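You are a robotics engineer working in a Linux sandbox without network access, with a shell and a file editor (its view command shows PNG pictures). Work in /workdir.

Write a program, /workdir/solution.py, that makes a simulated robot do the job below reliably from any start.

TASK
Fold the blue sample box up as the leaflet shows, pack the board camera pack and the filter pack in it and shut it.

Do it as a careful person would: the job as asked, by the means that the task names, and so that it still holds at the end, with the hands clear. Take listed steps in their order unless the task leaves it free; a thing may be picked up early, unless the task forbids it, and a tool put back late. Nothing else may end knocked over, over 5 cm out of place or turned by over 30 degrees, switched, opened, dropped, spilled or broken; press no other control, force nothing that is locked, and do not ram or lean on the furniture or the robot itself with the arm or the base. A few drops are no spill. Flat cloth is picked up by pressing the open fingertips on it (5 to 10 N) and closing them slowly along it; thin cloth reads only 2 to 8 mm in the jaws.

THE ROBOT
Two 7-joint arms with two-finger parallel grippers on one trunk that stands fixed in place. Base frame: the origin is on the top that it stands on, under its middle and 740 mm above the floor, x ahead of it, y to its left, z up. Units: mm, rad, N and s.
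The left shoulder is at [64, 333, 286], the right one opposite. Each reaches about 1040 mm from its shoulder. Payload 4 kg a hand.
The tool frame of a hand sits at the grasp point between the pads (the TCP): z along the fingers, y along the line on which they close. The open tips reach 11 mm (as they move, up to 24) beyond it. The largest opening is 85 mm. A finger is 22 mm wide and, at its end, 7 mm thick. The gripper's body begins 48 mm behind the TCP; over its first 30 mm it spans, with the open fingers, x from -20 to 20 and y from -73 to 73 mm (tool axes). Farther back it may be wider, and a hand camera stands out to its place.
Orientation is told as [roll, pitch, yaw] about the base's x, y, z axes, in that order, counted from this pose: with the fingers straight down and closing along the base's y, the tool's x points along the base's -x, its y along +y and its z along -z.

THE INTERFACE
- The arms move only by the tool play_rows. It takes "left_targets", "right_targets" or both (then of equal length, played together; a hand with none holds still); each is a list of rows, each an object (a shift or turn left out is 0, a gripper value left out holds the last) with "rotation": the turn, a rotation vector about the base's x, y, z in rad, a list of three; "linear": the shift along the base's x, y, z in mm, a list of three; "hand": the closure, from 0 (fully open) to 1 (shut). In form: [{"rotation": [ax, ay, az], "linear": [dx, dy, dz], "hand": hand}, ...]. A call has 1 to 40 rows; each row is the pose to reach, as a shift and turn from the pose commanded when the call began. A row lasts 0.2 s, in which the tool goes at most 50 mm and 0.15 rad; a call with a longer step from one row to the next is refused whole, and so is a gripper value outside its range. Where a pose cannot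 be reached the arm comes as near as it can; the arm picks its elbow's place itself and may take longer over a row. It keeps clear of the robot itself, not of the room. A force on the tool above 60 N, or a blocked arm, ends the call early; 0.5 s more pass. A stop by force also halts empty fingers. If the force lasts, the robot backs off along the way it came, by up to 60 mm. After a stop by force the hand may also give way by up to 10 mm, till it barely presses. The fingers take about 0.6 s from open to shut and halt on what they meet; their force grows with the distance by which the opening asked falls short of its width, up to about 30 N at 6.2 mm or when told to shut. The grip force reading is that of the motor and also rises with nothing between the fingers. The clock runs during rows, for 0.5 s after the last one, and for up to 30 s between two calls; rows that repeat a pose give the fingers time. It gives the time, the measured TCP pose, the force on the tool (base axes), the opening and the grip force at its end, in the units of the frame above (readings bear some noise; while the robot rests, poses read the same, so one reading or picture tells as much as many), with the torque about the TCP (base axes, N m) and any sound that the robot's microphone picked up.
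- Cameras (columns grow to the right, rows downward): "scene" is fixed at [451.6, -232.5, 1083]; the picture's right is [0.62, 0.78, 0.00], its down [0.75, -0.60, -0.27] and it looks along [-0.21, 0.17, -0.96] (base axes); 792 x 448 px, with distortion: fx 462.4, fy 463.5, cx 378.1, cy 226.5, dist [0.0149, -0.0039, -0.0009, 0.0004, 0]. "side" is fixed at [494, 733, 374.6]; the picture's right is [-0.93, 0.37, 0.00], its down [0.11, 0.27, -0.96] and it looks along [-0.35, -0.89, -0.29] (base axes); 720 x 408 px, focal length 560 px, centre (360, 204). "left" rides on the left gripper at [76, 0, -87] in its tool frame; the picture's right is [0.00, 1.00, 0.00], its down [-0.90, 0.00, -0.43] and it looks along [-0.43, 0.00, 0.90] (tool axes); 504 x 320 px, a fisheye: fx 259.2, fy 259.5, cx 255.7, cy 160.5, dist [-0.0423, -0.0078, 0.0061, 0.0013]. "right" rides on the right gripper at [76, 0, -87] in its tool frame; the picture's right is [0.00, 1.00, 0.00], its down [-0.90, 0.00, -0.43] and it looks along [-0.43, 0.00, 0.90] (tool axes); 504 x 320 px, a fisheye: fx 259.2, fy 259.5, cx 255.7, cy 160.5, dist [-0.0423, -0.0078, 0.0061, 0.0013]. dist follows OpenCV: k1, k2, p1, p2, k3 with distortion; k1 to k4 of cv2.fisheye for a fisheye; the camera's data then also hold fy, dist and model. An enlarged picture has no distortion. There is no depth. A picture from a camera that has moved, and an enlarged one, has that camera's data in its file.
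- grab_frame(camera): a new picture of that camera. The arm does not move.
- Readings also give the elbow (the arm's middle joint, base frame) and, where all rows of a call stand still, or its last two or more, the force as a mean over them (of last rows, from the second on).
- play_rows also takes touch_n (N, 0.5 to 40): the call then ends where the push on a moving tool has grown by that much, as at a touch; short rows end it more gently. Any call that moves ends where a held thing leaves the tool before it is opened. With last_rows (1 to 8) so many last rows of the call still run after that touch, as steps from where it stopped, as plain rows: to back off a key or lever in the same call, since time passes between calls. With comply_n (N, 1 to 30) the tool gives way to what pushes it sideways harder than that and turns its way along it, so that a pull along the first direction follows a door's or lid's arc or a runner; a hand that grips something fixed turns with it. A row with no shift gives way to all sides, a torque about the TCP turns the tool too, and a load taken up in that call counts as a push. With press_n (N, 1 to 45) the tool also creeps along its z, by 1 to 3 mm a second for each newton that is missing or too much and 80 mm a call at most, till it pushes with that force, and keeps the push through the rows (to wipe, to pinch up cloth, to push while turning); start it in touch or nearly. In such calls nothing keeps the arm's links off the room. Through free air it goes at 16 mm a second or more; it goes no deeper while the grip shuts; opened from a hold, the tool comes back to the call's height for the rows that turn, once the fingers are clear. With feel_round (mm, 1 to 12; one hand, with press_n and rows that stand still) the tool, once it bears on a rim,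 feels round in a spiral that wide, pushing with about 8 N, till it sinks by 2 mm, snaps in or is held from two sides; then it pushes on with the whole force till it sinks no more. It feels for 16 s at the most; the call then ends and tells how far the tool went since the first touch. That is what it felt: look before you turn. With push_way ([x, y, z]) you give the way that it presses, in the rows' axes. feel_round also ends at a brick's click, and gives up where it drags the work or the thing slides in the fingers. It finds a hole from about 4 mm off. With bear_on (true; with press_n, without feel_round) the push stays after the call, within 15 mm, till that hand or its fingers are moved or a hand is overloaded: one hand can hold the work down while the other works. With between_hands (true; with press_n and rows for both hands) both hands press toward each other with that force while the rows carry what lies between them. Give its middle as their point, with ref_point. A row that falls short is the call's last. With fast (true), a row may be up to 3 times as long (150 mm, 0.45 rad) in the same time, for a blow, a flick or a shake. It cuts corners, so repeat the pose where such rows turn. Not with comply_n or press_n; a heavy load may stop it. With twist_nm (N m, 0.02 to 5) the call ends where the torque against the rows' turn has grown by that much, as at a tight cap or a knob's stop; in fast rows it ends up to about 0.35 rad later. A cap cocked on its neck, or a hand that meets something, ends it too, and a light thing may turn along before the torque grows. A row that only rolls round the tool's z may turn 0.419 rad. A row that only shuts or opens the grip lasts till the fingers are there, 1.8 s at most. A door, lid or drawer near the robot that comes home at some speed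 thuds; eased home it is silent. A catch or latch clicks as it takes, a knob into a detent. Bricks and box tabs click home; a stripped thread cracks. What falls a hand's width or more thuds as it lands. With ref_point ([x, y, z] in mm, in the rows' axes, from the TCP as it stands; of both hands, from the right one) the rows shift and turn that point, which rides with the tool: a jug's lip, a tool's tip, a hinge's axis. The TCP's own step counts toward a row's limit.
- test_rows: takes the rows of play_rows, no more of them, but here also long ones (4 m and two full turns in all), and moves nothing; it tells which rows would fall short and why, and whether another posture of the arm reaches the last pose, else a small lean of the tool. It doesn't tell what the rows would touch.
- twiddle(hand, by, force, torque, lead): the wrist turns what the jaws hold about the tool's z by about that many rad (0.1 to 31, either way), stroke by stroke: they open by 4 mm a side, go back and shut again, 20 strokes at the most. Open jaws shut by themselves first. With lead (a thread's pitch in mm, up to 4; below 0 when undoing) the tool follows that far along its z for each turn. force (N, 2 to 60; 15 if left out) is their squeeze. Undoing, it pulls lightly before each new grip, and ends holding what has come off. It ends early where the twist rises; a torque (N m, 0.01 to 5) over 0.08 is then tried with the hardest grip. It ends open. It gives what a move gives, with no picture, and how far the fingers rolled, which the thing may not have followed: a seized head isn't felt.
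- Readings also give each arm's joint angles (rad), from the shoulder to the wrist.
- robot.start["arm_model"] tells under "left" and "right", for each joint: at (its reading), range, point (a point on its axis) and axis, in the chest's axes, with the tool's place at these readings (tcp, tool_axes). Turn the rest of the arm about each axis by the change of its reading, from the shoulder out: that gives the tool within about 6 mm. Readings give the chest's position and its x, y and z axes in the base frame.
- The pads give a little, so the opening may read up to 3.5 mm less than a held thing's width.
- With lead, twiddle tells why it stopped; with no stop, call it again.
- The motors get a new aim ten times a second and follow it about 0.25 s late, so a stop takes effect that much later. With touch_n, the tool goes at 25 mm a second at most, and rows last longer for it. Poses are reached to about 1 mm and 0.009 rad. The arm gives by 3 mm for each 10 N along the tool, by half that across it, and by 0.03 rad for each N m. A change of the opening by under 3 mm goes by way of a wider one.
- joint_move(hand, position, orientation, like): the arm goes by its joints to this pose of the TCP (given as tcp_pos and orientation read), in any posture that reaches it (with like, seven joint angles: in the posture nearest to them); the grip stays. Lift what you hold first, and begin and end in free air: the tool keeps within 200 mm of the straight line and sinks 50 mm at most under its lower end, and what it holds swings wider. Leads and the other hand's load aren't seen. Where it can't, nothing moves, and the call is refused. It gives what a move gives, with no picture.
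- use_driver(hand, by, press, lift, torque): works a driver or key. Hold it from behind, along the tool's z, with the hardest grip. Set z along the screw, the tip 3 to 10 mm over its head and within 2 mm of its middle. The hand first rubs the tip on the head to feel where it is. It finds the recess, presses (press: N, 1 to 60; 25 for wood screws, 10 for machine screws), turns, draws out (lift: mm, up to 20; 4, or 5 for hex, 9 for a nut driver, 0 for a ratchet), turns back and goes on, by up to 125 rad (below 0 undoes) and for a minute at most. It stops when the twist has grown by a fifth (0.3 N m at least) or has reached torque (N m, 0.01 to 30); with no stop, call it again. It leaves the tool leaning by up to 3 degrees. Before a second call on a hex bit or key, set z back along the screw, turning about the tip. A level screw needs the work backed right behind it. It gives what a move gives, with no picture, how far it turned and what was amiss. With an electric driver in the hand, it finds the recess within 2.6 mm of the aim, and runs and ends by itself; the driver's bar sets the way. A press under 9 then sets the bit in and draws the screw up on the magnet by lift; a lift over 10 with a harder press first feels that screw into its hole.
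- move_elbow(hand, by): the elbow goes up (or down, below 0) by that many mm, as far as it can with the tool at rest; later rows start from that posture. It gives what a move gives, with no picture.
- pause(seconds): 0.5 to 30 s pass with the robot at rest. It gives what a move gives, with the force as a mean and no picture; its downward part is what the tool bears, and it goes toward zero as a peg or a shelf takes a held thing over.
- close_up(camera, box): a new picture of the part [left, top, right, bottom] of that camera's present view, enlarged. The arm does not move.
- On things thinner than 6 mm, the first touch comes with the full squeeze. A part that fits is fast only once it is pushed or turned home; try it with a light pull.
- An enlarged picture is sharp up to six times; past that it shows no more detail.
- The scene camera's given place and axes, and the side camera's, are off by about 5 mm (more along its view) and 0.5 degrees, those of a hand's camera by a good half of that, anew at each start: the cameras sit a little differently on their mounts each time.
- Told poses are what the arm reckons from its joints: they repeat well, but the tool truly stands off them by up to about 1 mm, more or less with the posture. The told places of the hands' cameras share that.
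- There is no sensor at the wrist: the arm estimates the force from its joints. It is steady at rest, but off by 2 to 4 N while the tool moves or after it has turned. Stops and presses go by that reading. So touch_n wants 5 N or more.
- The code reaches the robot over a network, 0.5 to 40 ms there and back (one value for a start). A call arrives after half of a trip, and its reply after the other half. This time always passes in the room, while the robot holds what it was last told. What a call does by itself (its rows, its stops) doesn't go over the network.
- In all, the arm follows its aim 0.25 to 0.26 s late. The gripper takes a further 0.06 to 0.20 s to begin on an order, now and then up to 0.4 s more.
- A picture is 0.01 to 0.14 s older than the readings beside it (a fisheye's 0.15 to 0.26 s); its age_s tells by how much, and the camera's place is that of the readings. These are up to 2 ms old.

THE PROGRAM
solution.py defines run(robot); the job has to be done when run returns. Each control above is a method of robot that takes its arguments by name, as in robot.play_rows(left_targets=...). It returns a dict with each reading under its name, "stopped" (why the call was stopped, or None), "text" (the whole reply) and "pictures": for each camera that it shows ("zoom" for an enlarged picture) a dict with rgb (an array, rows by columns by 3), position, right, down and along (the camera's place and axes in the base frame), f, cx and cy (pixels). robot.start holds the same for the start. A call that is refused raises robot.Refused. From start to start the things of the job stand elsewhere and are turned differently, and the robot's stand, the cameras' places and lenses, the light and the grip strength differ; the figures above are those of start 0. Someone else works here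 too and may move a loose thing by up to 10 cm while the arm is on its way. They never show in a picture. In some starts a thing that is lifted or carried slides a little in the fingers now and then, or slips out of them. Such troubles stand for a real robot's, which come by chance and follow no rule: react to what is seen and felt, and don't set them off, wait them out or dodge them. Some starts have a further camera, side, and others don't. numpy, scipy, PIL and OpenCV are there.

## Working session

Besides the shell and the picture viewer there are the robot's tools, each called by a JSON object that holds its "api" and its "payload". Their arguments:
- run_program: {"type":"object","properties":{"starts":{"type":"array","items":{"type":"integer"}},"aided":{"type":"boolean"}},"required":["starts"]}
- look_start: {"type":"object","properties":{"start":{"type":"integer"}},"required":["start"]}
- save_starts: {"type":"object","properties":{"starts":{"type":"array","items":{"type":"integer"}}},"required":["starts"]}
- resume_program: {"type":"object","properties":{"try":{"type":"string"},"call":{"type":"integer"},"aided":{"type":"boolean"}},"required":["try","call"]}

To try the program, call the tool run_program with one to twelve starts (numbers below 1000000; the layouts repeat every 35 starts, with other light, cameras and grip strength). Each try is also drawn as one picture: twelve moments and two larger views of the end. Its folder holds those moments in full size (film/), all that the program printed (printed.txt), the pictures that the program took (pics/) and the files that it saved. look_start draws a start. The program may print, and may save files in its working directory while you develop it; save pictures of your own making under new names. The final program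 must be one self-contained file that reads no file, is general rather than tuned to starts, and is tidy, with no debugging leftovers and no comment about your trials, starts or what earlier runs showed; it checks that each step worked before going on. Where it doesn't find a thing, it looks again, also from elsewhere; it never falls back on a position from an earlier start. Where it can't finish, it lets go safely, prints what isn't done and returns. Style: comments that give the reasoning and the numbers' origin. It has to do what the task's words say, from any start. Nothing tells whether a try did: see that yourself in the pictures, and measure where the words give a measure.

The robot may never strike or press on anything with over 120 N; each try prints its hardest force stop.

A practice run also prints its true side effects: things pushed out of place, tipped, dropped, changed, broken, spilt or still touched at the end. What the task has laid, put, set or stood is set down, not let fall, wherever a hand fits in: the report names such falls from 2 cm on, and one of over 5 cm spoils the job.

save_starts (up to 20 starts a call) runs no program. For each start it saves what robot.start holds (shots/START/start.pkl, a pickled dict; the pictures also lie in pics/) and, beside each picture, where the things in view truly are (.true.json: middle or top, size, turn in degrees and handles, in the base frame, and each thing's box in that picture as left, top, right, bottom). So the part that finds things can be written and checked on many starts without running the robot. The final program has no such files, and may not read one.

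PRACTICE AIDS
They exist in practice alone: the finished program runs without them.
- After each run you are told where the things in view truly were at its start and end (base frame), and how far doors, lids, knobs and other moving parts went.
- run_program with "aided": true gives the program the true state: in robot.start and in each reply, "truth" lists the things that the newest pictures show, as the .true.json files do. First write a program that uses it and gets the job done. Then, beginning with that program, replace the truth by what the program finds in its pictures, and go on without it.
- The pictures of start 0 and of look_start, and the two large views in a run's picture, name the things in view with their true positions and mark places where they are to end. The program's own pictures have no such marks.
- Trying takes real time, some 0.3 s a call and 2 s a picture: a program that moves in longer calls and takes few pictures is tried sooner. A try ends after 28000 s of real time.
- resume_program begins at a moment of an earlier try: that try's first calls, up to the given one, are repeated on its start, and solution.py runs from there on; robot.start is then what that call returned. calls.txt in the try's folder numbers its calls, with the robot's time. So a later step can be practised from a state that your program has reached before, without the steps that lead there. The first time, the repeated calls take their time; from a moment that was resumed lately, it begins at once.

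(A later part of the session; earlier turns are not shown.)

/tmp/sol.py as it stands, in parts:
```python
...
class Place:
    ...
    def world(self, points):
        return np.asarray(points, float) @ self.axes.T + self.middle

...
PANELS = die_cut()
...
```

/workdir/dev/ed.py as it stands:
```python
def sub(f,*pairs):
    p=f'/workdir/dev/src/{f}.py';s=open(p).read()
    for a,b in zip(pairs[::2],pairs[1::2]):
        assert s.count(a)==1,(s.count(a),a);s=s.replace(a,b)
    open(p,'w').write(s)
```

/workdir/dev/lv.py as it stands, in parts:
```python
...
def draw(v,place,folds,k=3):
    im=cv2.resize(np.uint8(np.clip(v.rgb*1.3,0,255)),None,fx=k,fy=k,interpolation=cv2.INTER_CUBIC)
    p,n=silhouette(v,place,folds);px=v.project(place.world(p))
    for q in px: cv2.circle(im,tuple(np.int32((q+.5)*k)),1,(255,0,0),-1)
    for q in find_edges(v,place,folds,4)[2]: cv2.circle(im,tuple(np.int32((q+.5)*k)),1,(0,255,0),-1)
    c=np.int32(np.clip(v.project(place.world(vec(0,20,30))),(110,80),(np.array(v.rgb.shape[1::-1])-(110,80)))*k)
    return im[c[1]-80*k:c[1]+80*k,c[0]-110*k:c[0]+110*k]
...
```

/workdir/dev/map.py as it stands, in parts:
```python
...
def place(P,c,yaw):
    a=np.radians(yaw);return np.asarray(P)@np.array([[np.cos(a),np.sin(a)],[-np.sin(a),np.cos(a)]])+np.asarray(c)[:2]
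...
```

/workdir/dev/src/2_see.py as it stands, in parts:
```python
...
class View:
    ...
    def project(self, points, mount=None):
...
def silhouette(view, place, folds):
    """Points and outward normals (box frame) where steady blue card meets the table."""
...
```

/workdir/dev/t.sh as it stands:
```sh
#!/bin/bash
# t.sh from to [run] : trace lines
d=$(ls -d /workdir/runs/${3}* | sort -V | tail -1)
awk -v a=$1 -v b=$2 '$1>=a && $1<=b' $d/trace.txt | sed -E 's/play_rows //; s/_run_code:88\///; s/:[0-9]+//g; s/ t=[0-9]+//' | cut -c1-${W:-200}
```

```bash
cd /workdir/dev; cat > /tmp/e.py <<'EOF'
from ed import sub
sub('2_see','''    """Points and outward normals (box frame) where steady blue card meets the table."""''',
'''    """Points, outward normals and tangents (box frame) where steady card meets the table."""''',
'''    points, normals = [], []
    for name, panel in PANELS.items():''','''    edges = []
    for name, panel in PANELS.items():''',
'''            points.append(face)
            normals.append(panel.normals @ turn.T)
    points, normals = np.vstack(points), np.vstack(normals)
    pixels, ways, scale = edge_in_picture(view, place, points, normals)
''','''            edges.append([face, panel.normals @ turn.T, np.cross(panel.normals, Z) @ turn.T])
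    edges = np.concatenate(edges, 1)
    pixels, ways, scale = edge_in_picture(view, place, *edges)
''','''    return points[free], normals[free]


def edge_in_picture(view, place, points, normals):''','''    return edges[:, free]


def edge_in_picture(view, place, points, normals, tangents):''',
'''    out = view.project(place.world(points + normals)) - pixels
    scale = np.linalg.norm(out, axis=1) + 1e-9
    return pixels, out / scale[:, None], scale
''','''    out, along = (view.project(place.world(points + way)) - pixels for way in (normals, tangents))
    out -= along * ((out * along).sum(1) / ((along * along).sum(1) + 1e-9))[:, None]
    scale = np.linalg.norm(out, axis=1) + 1e-9
    return pixels, out / scale[:, None], scale
''','''        points, normals = silhouette(view, guess, folds)''','''        points, normals, _ = silhouette(view, guess, folds)''',
'''    points, normals = silhouette(view, place, folds)
    pixels, ways, scale = edge_in_picture(view, place, points, normals)
''','''    points, normals, tangents = silhouette(view, place, folds)
    pixels, ways, scale = edge_in_picture(view, place, points, normals, tangents)
''')
EOF
PYTHONPATH=. python3 /tmp/e.py; sed -i 's/p,n=silhouette(v,place,folds)/p,n,_=silhouette(v,place,folds)/' lv.py; time python3 lv.py 040;  python3 lv.py 036; ls ../runs/036*/loc*
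```

```text
90 ['right'] guess [ 1. -1.  0.] err [-0.3 -0.9 -0.1] 20
94 ['right', 'right', 'scene'] guess [-0.3  0.8  0. ] err [-0.8 -0.5  0.1] 65
121 ['right'] guess [ 0.1  0.5 -0.1] err [ 0.2  0.5 -0.1] 15
142 ['left'] guess [-0.3  1.2 -0.1] err [-0.4  1.2 -0.1] 20
157 ['left'] guess [ 0.2  1.  -0.1] err [ 0.3  1.1 -0.1] 20
179 ['right'] guess [-0.5  2.1 -0.1] err [-0.9 -0.   0. ] 40
204 ['left', 'right'] guess [ 0.6 -0.  -0.6] err [-0.3  0.2 -0.6] 51
255 ['left'] guess [-1.3 -1.3 -1.6] err [-1.3 -0.1 -0.9] 20
267 ['left'] guess [-0.7 -2.4 -0.9] err [-0.7 -0.7 -0.3] 21
272 ['left'] guess [-0.8 -1.8 -0. ] err [-1.5 -0.7 -0.1] 35
290 ['right'] guess [-1.6 -0.  -0. ] err [-1.1 -0.2  0.3] 33
317 ['right'] guess [-0.1 -0.1  0.2] err [-0.6  0.5 -0.1] 33
331 ['left', 'right'] guess [-0.3 -0.7 -0.6] err [-0.7  0.6 -0.3] 53
10 ['scene', 'left', 'right', 'left', 'right'] guess [ 1.2 -0.3 -0.5] err [ 1.2 -0.4 -0.5] 561
44 ['left', 'right'] guess [ 0.4 -0.9 -0.3] err [ 0.4 -1.  -0.3] 232
50 ['left', 'right', 'left', 'right'] guess [-0.4 -0.1 -0.4] err [-0.4 -0.1 -0.4] 443
../runs/036_start32/loc010.pkl
../runs/036_start32/loc044.pkl
../runs/036_start32/loc050.pkl
real	0m3.150s
user	0m3.191s
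sys	0m0.136s
```

```bash
cd /workdir/dev; W=150 ./t.sh 51 68 040; W=170 ./t.sh 205 266 040 | cut -c1-135
```

```text
51 raise_front/hover/wait_at L(320 152 245) F(-6 1 0) o85 R(280 -111 200) F(-1 -1 1) o85 box(218 -14 2)104,0 
52 front_wall_up/raise_front/pin L(320 151 245) F(-6 3 0) o85 R(203 -55 38) F(1 -1 0) o0 box(218 -14 2)104,0 
53 pin/touch/shift L(320 151 245) F(-5 3 1) o85 R(203 -56 29) F(0 0 2) o0 box(218 -14 2)104,0 
54 raise_front/pin/press L(320 151 245) F(-6 3 0) o85 R(203 -56 28) F(-4 -2 40) o0 box(218 -14 2)104,0 
55 front_wall_up/raise_front/lift_front_edge L(285 48 21) F(-3 2 1) o85 R(203 -56 28) F(-4 -2 40) o0 box(218 -14 2)104,0 
56 lift_front_edge/touch/shift L(285 49 14) F(0 -0 0) o85 R(203 -56 28) F(-4 -2 40) o0 box(218 -14 2)104,0 
57 raise_front/lift_front_edge/shift L(278 47 14) F(1 0 -0) o85 R(203 -56 28) F(-4 -2 40) o0 box(218 -14 2)104,0 
58 raise_front/lift_front_edge/shift L(277 46 14) F(10 6 -1) o85 R(203 -56 28) F(-4 -2 40) o0 box(218 -14 2)104,0 F=1
59 front_wall_up/raise_front/lift_front_edge L(262 43 54) F(6 4 2) o86 R(203 -56 28) F(-4 -3 42) o0 box(217 -14 2)104,0 F=41
60 raise_front/lift_front_edge/shift L(286 49 53) F(-1 -0 -1) o85 R(203 -56 28) F(-4 -3 42) o0 box(217 -14 2)104,0 F=15
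61 front_wall_up/raise_front L(327 76 25) F(-1 -1 0) o0 R(203 -56 28) F(-4 -3 42) o0 box(217 -14 2)104,0 F=15
62 front_wall_up/raise_front L(242 55 66) F(5 2 2) o0 R(203 -56 28) F(-5 -4 43) o0 box(217 -14 2)104,0 F=119
63 pause front_wall_up/raise_front/wait L(242 55 66) F(4 2 2) o0 R(203 -55 28) F(-5 -3 42) o0 box(217 -14 2)104,0 F=119
64 front_wall_up/raise_front L(259 60 105) F(0 0 0) o60 R(203 -55 28) F(-4 -2 41) o0 box(217 -14 2)104,0 F=66
65 front_wall_up/raise_front L(256 59 60) F(-1 -0 1) o60 R(203 -55 28) F(-4 -2 41) o0 box(217 -14 2)104,0 F=66
66 grasp_wall/grasp/set_jaws L(255 59 60) F(-0 -1 -0) o3 R(203 -55 28) F(-4 -2 42) o0 box(217 -14 2)104,0 F=90
67 raise_front/shift/ease L(255 59 60) F(-1 -0 0) o3 R(203 -55 32) F(-0 1 -1) o0 box(217 -14 2)104,0 F=90
68 front_wall_up/raise_front/shift L(255 59 60) F(-2 -0 1) o3 R(203 -56 88) F(-0 2 -0) o0 box(217 -14 2)104,0 F=90
205 pack_one/rest/wait_at L(359 420 246) F(-1 -2 -1) o85 R(319 -150 245) F(-2 -1 -0) o85 box(249 2 2)90,0 F=90 B=84 lfe=90 lbe=89 rt=80
206 move_elbow rest/wait_at/raise_elbow L(359 419 246) F(-1 -1 -1) o85 R(319 -150 245) F(-2 -1 -0) o85 box(249 2 2)90,0 F=90 B=84 lfe=9
207 pack_box/pack_one/pick L(359 419 246) F(-1 -1 -2) o85 R(286 -372 130) F(-1 0 0) o78 box(249 2 2)90,0 F=90 B=84 lfe=90 lbe=89 rt=80 
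208 grab_frame pack_one/pick/look L(359 419 246) F(-1 -1 -2) o85 R(286 -372 130) F(-1 0 0) o78 box(249 2 2)90,0 F=90 B=84 lfe=90 lbe=89
209 pack_box/pack_one/pick L(359 418 246) F(-1 -1 -2) o85 R(259 -372 59) F(1 -1 0) o78 box(249 2 2)90,0 F=90 B=84 rfe=90 lfe=90 lbe=89 
210 pack_box/pack_one/pick L(359 419 246) F(-1 -1 -2) o85 R(247 -372 26) F(-1 1 0) o78 box(249 2 2)90,0 F=90 B=84 rfe=90 lfe=90 lbe=89 
211 pick/grasp/set_jaws L(359 419 246) F(-1 -1 -2) o85 R(247 -372 26) F(-2 2 0) o48 box(249 2 2)90,0 F=90 B=84 rfe=90 lfe=90 lbe=89 rt=
212 pack_box/pack_one/lay_in L(359 419 246) F(-0 -2 -1) o85 R(249 22 107) F(-1 2 -1) o48 box(249 2 2)90,0 F=90 B=84 rfe=90 rbe=89 ro=90
213 pack_one/lay_in/shift L(359 419 246) F(-0 -1 -1) o85 R(249 22 44) F(1 -2 1) o48 box(249 2 2)90,0 F=90 B=84 rfe=90 lfe=90 rbe=89 ro=
214 pack_box/pack_one/lay_in L(359 419 246) F(0 -1 -1) o85 R(248 -187 41) F(0 -2 1) o48 box(249 2 2)90,0 F=90 B=84 lfe=90 lbe=89 rt=80 
215 set_down/touch/shift L(359 419 246) F(0 -1 -2) o85 R(248 -187 41) F(0 1 1) o48 box(249 2 2)90,0 F=90 B=84 lfe=90 lbe=89 rt=80 ri=99
216 lay_in/set_down/set_jaws L(359 419 246) F(0 -1 -1) o85 R(248 -187 41) F(0 2 0) o74 box(249 2 2)90,0 F=90 B=84 lfe=90 lbe=89 rt=80 r
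217 pack_box/pack_one/withdraw L(359 419 246) F(0 -2 -1) o85 R(271 -188 107) F(1 1 -2) o74 box(249 2 2)90,0 F=90 B=84 lfe=90 lbe=89 rt=
218 withdraw/rise/shift L(359 419 246) F(0 -1 -1) o85 R(272 -188 240) F(-1 2 -2) o74 box(249 2 2)90,0 F=90 B=84 lfe=90 lbe=89 rt=80 lo=
219 withdraw/rest/wait_at L(359 418 246) F(0 -1 -1) o85 R(360 -422 245) F(-0 2 -2) o84 box(249 2 2)90,0 rfe=90 lfe=90 rbe=89 lbe=89 ro=
220 move_elbow rest/wait_at/raise_elbow L(359 419 246) F(-0 -1 -1) o85 R(360 -420 245) F(-1 2 -2) o84 box(249 2 2)90,0 rfe=90 lfe=90 rb
221 move_elbow rest/wait_at/raise_elbow L(359 419 246) F(-0 -1 -1) o85 R(360 -420 245) F(-1 1 -2) o84 box(249 2 2)90,0 rfe=90 lfe=90 rb
222 grab_frame pack_one/seek/look L(359 419 246) F(-0 -1 -1) o85 R(360 -420 245) F(-1 1 -2) o84 box(249 2 2)90,0 rfe=90 lfe=90 rbe=89 l
223 grab_frame pack_one/seek/look L(359 419 246) F(-0 -1 -1) o85 R(360 -420 245) F(-1 1 -2) o84 box(249 2 2)90,0 rfe=90 lfe=90 rbe=89 l
224 grab_frame pack_one/seek/look L(359 419 246) F(-0 -1 -1) o85 R(360 -420 245) F(-1 1 -2) o84 box(249 2 2)90,0 rfe=90 lfe=90 rbe=89 l
225 pack_box/pack_one/pick L(286 -182 130) F(-1 0 -0) o78 R(360 -420 245) F(-1 3 -1) o84 box(249 2 2)90,0 F=90 B=84 lfe=90 lbe=89 rt=80
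226 grab_frame pack_one/pick/look L(286 -182 130) F(-1 0 -0) o78 R(360 -420 245) F(-1 3 -1) o84 box(249 2 2)90,0 F=90 B=84 lfe=90 lbe=8
227 pack_box/pack_one/pick L(261 -187 60) F(-1 1 0) o78 R(360 -420 245) F(-1 3 -1) o84 box(249 2 2)90,0 F=90 B=84 lfe=90 lbe=89 rt=80 r
228 pack_box/pack_one/pick L(248 -187 27) F(1 -0 -0) o78 R(360 -420 245) F(-0 2 -1) o84 box(249 2 2)90,0 F=90 B=84 rfe=90 lfe=90 lbe=89
229 pick/grasp/set_jaws L(249 -187 27) F(0 -1 -1) o0 R(360 -420 245) F(-1 2 -1) o84 box(249 2 2)90,0 F=90 B=84 rfe=90 lfe=90 lbe=89 ri=
230 pack_box/pack_one/withdraw L(273 -185 93) F(0 -0 -1) o0 R(360 -420 245) F(-2 2 -1) o84 box(249 2 2)90,0 F=90 B=84 lfe=90 lbe=89 rt=
231 withdraw/rise/shift L(273 -185 239) F(-0 -0 0) o0 R(360 -420 245) F(-1 2 -0) o84 box(249 2 2)90,0 F=90 B=84 lfe=90 lbe=89 rt=80 lo=
232 withdraw/rest/wait_at L(360 420 245) F(-1 -2 -1) o84 R(360 -420 245) F(-0 2 -1) o84 box(249 2 2)90,0 rfe=90 lfe=90 rbe=89 lbe=89 ro
233 move_elbow rest/wait_at/raise_elbow L(360 420 245) F(-1 -2 -1) o84 R(360 -420 245) F(0 2 -1) o84 box(249 2 2)90,0 rfe=90 lfe=90 rbe
234 pack_box/pack_one/pick L(286 -184 130) F(-0 -1 -1) o78 R(360 -420 245) F(0 2 -0) o84 box(249 2 2)90,0 F=90 B=84 lfe=90 lbe=89 rt=80
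235 grab_frame pack_one/pick/look L(286 -184 130) F(-0 -1 -1) o78 R(360 -420 245) F(0 2 -0) o84 box(249 2 2)90,0 F=90 B=84 lfe=90 lbe=8
236 pack_box/pack_one/withdraw L(310 -183 196) F(-0 -1 -0) o78 R(360 -420 245) F(1 2 0) o84 box(249 2 2)90,0 F=90 B=84 lfe=90 lbe=89 rt
237 withdraw/rise/shift L(310 -184 239) F(1 -1 -2) o78 R(360 -420 245) F(1 2 0) o84 box(249 2 2)90,0 F=90 B=84 lfe=90 lbe=89 rt=80 lo=9
238 withdraw/rest/wait_at L(359 421 244) F(-0 -2 -1) o85 R(360 -420 245) F(-0 1 -1) o84 box(249 2 2)90,0 rfe=90 lfe=90 rbe=89 lbe=89 ro
239 move_elbow rest/wait_at/raise_elbow L(359 421 245) F(0 -0 -0) o85 R(360 -420 245) F(-1 1 -1) o84 box(249 2 2)90,0 rfe=90 lfe=90 rbe
240 pack_box/pack_one/pick L(218 -180 130) F(1 -1 -2) o78 R(360 -420 245) F(-1 1 -0) o84 box(249 2 2)90,0 F=90 B=84 lfe=90 lbe=89 rt=80
241 grab_frame pack_one/pick/look L(218 -180 130) F(1 -1 -2) o78 R(360 -420 245) F(-1 1 -0) o84 box(249 2 2)90,0 F=90 B=84 lfe=90 lbe=8
242 pack_box/pack_one/pick L(193 -183 59) F(1 1 -1) o78 R(360 -420 245) F(-1 1 -0) o84 box(249 2 2)90,0 F=90 B=84 lfe=90 rbe=89 lbe=89 
243 pack_box/pack_one/pick L(181 -183 26) F(-1 -2 2) o78 R(360 -420 245) F(-1 1 -0) o84 box(249 2 2)89,0 F=90 B=84 lfe=90 rbe=89 lbe=89
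244 pick/grasp/set_jaws L(181 -184 27) F(-2 -1 1) o48 R(360 -420 245) F(-1 0 -0) o84 box(249 2 2)89,0 F=90 B=84 lfe=90 rbe=89 lbe=89 ri
245 pack_box/pack_one/lay_in L(251 23 107) F(-3 -2 -1) o48 R(360 -420 245) F(-1 2 0) o84 box(249 2 2)89,0 F=90 B=84 rfe=90 rbe=89 ro=90
246 pack_one/lay_in/shift L(250 22 39) F(1 2 1) o48 R(360 -420 245) F(0 1 0) o84 box(249 2 2)89,0 F=90 B=84 rfe=90 lfe=90 rbe=89 ro=90 
247 set_down/touch/shift L(251 22 29) F(-0 -1 0) o48 R(360 -420 245) F(-0 1 0) o84 box(249 2 2)89,0 F=90 B=84 rfe=90 lfe=90 rbe=89 ro=9
248 lay_in/set_down/set_jaws L(251 22 29) F(-1 -1 -1) o56 R(360 -420 245) F(-0 2 0) o84 box(250 4 2)90,0 F=90 B=84 rfe=90 lfe=90 rbe=89
249 pack_box/pack_one/slide_pack L(263 22 63) F(1 -2 -2) o56 R(360 -420 245) F(-0 2 -0) o84 box(250 4 2)90,0 F=90 B=84 rfe=90 lfe=90 rb
250 pack_one/slide_pack/set_jaws L(262 22 62) F(1 -1 -2) o0 R(360 -420 245) F(-1 2 -1) o84 box(250 4 2)90,0 F=90 B=84 rfe=90 lfe=90 rbe
251 pack_box/pack_one/slide_pack L(257 -13 33) F(2 -2 -1) o0 R(360 -420 245) F(0 2 -1) o84 box(250 4 2)90,0 F=90 B=84 rfe=90 lfe=90 rbe
252 pack_box/pack_one/slide_pack L(257 7 34) F(1 0 -1) o0 R(360 -420 245) F(-0 2 0) o84 box(250 4 2)90,0 F=90 B=84 rfe=90 lfe=90 rbe=89
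253 pack_box/pack_one L(295 7 137) F(0 -0 -2) o0 R(360 -420 245) F(-0 1 0) o84 box(250 4 2)90,0 F=90 B=84 rfe=90 lfe=90 ro=90 rt=80 ri=
254 measure/hover/wait_at L(319 151 245) F(1 -2 -2) o85 R(360 -420 245) F(-1 2 0) o84 box(250 4 2)90,0 F=90 B=84 rfe=90 rbe=89 ro=90 rt
255 grab_frame pack_box/measure/look L(319 151 245) F(1 -2 -2) o85 R(360 -420 245) F(-1 2 0) o84 box(250 4 2)90,0 F=90 B=84 rfe=90 rbe=
256 pack_box/pack_one/pick L(287 372 130) F(1 -1 -2) o78 R(360 -420 245) F(0 1 -1) o84 box(250 4 2)90,0 F=90 B=84 rfe=90 rbe=89 ro=90 r
257 grab_frame pack_one/pick/look L(287 372 130) F(1 -1 -2) o78 R(360 -420 245) F(0 1 -1) o84 box(250 4 2)90,0 F=90 B=84 rfe=90 rbe=89 
258 pack_box/pack_one/pick L(261 372 60) F(1 -1 0) o78 R(360 -420 245) F(0 1 -1) o84 box(250 4 2)90,0 F=90 B=84 rfe=90 rbe=89 ro=90 rt=
259 pack_box/pack_one/pick L(248 372 27) F(-0 1 1) o78 R(360 -420 245) F(-0 2 -1) o84 box(250 4 2)90,0 F=90 B=84 rfe=90 lfe=90 rbe=89 r
260 pick/grasp/set_jaws L(248 372 27) F(0 1 0) o48 R(360 -420 245) F(0 2 -1) o84 box(250 4 2)90,0 F=90 B=84 rfe=90 lfe=90 rbe=89 ro=90 
261 pack_box/pack_one/lay_in L(248 -18 107) F(-0 1 -2) o48 R(360 -420 245) F(-1 0 -1) o84 box(250 4 2)90,0 F=90 B=84 lfe=90 lbe=89 rt=8
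262 pack_one/lay_in/shift L(248 -17 40) F(2 0 1) o48 R(360 -420 245) F(-1 0 -0) o84 box(250 4 2)90,0 F=90 B=84 lfe=90 rbe=89 lbe=89 ro=
263 set_down/touch/shift L(248 -18 35) F(-2 -0 -1) o48 R(360 -420 245) F(-1 0 0) o84 box(250 4 2)90,0 F=90 B=84 lfe=90 rbe=89 lbe=89 ro
264 lay_in/set_down/set_jaws L(248 -18 35) F(-2 -0 -1) o56 R(360 -420 245) F(-1 1 -0) o84 box(250 0 2)89,0 F=90 B=84 lfe=90 rbe=89 lbe=
265 pack_box/pack_one L(285 -19 137) F(-1 0 -1) o56 R(360 -420 245) F(-0 1 -0) o84 box(250 0 2)89,0 F=90 B=84 lfe=90 lbe=89 rt=80 ri=99
266 measure/hover/wait_at L(320 149 245) F(-1 -1 -2) o85 R(360 -420 245) F(-0 -0 -1) o84 box(250 0 2)89,0 F=90 B=84 rfe=90 rbe=89 ro=90
```

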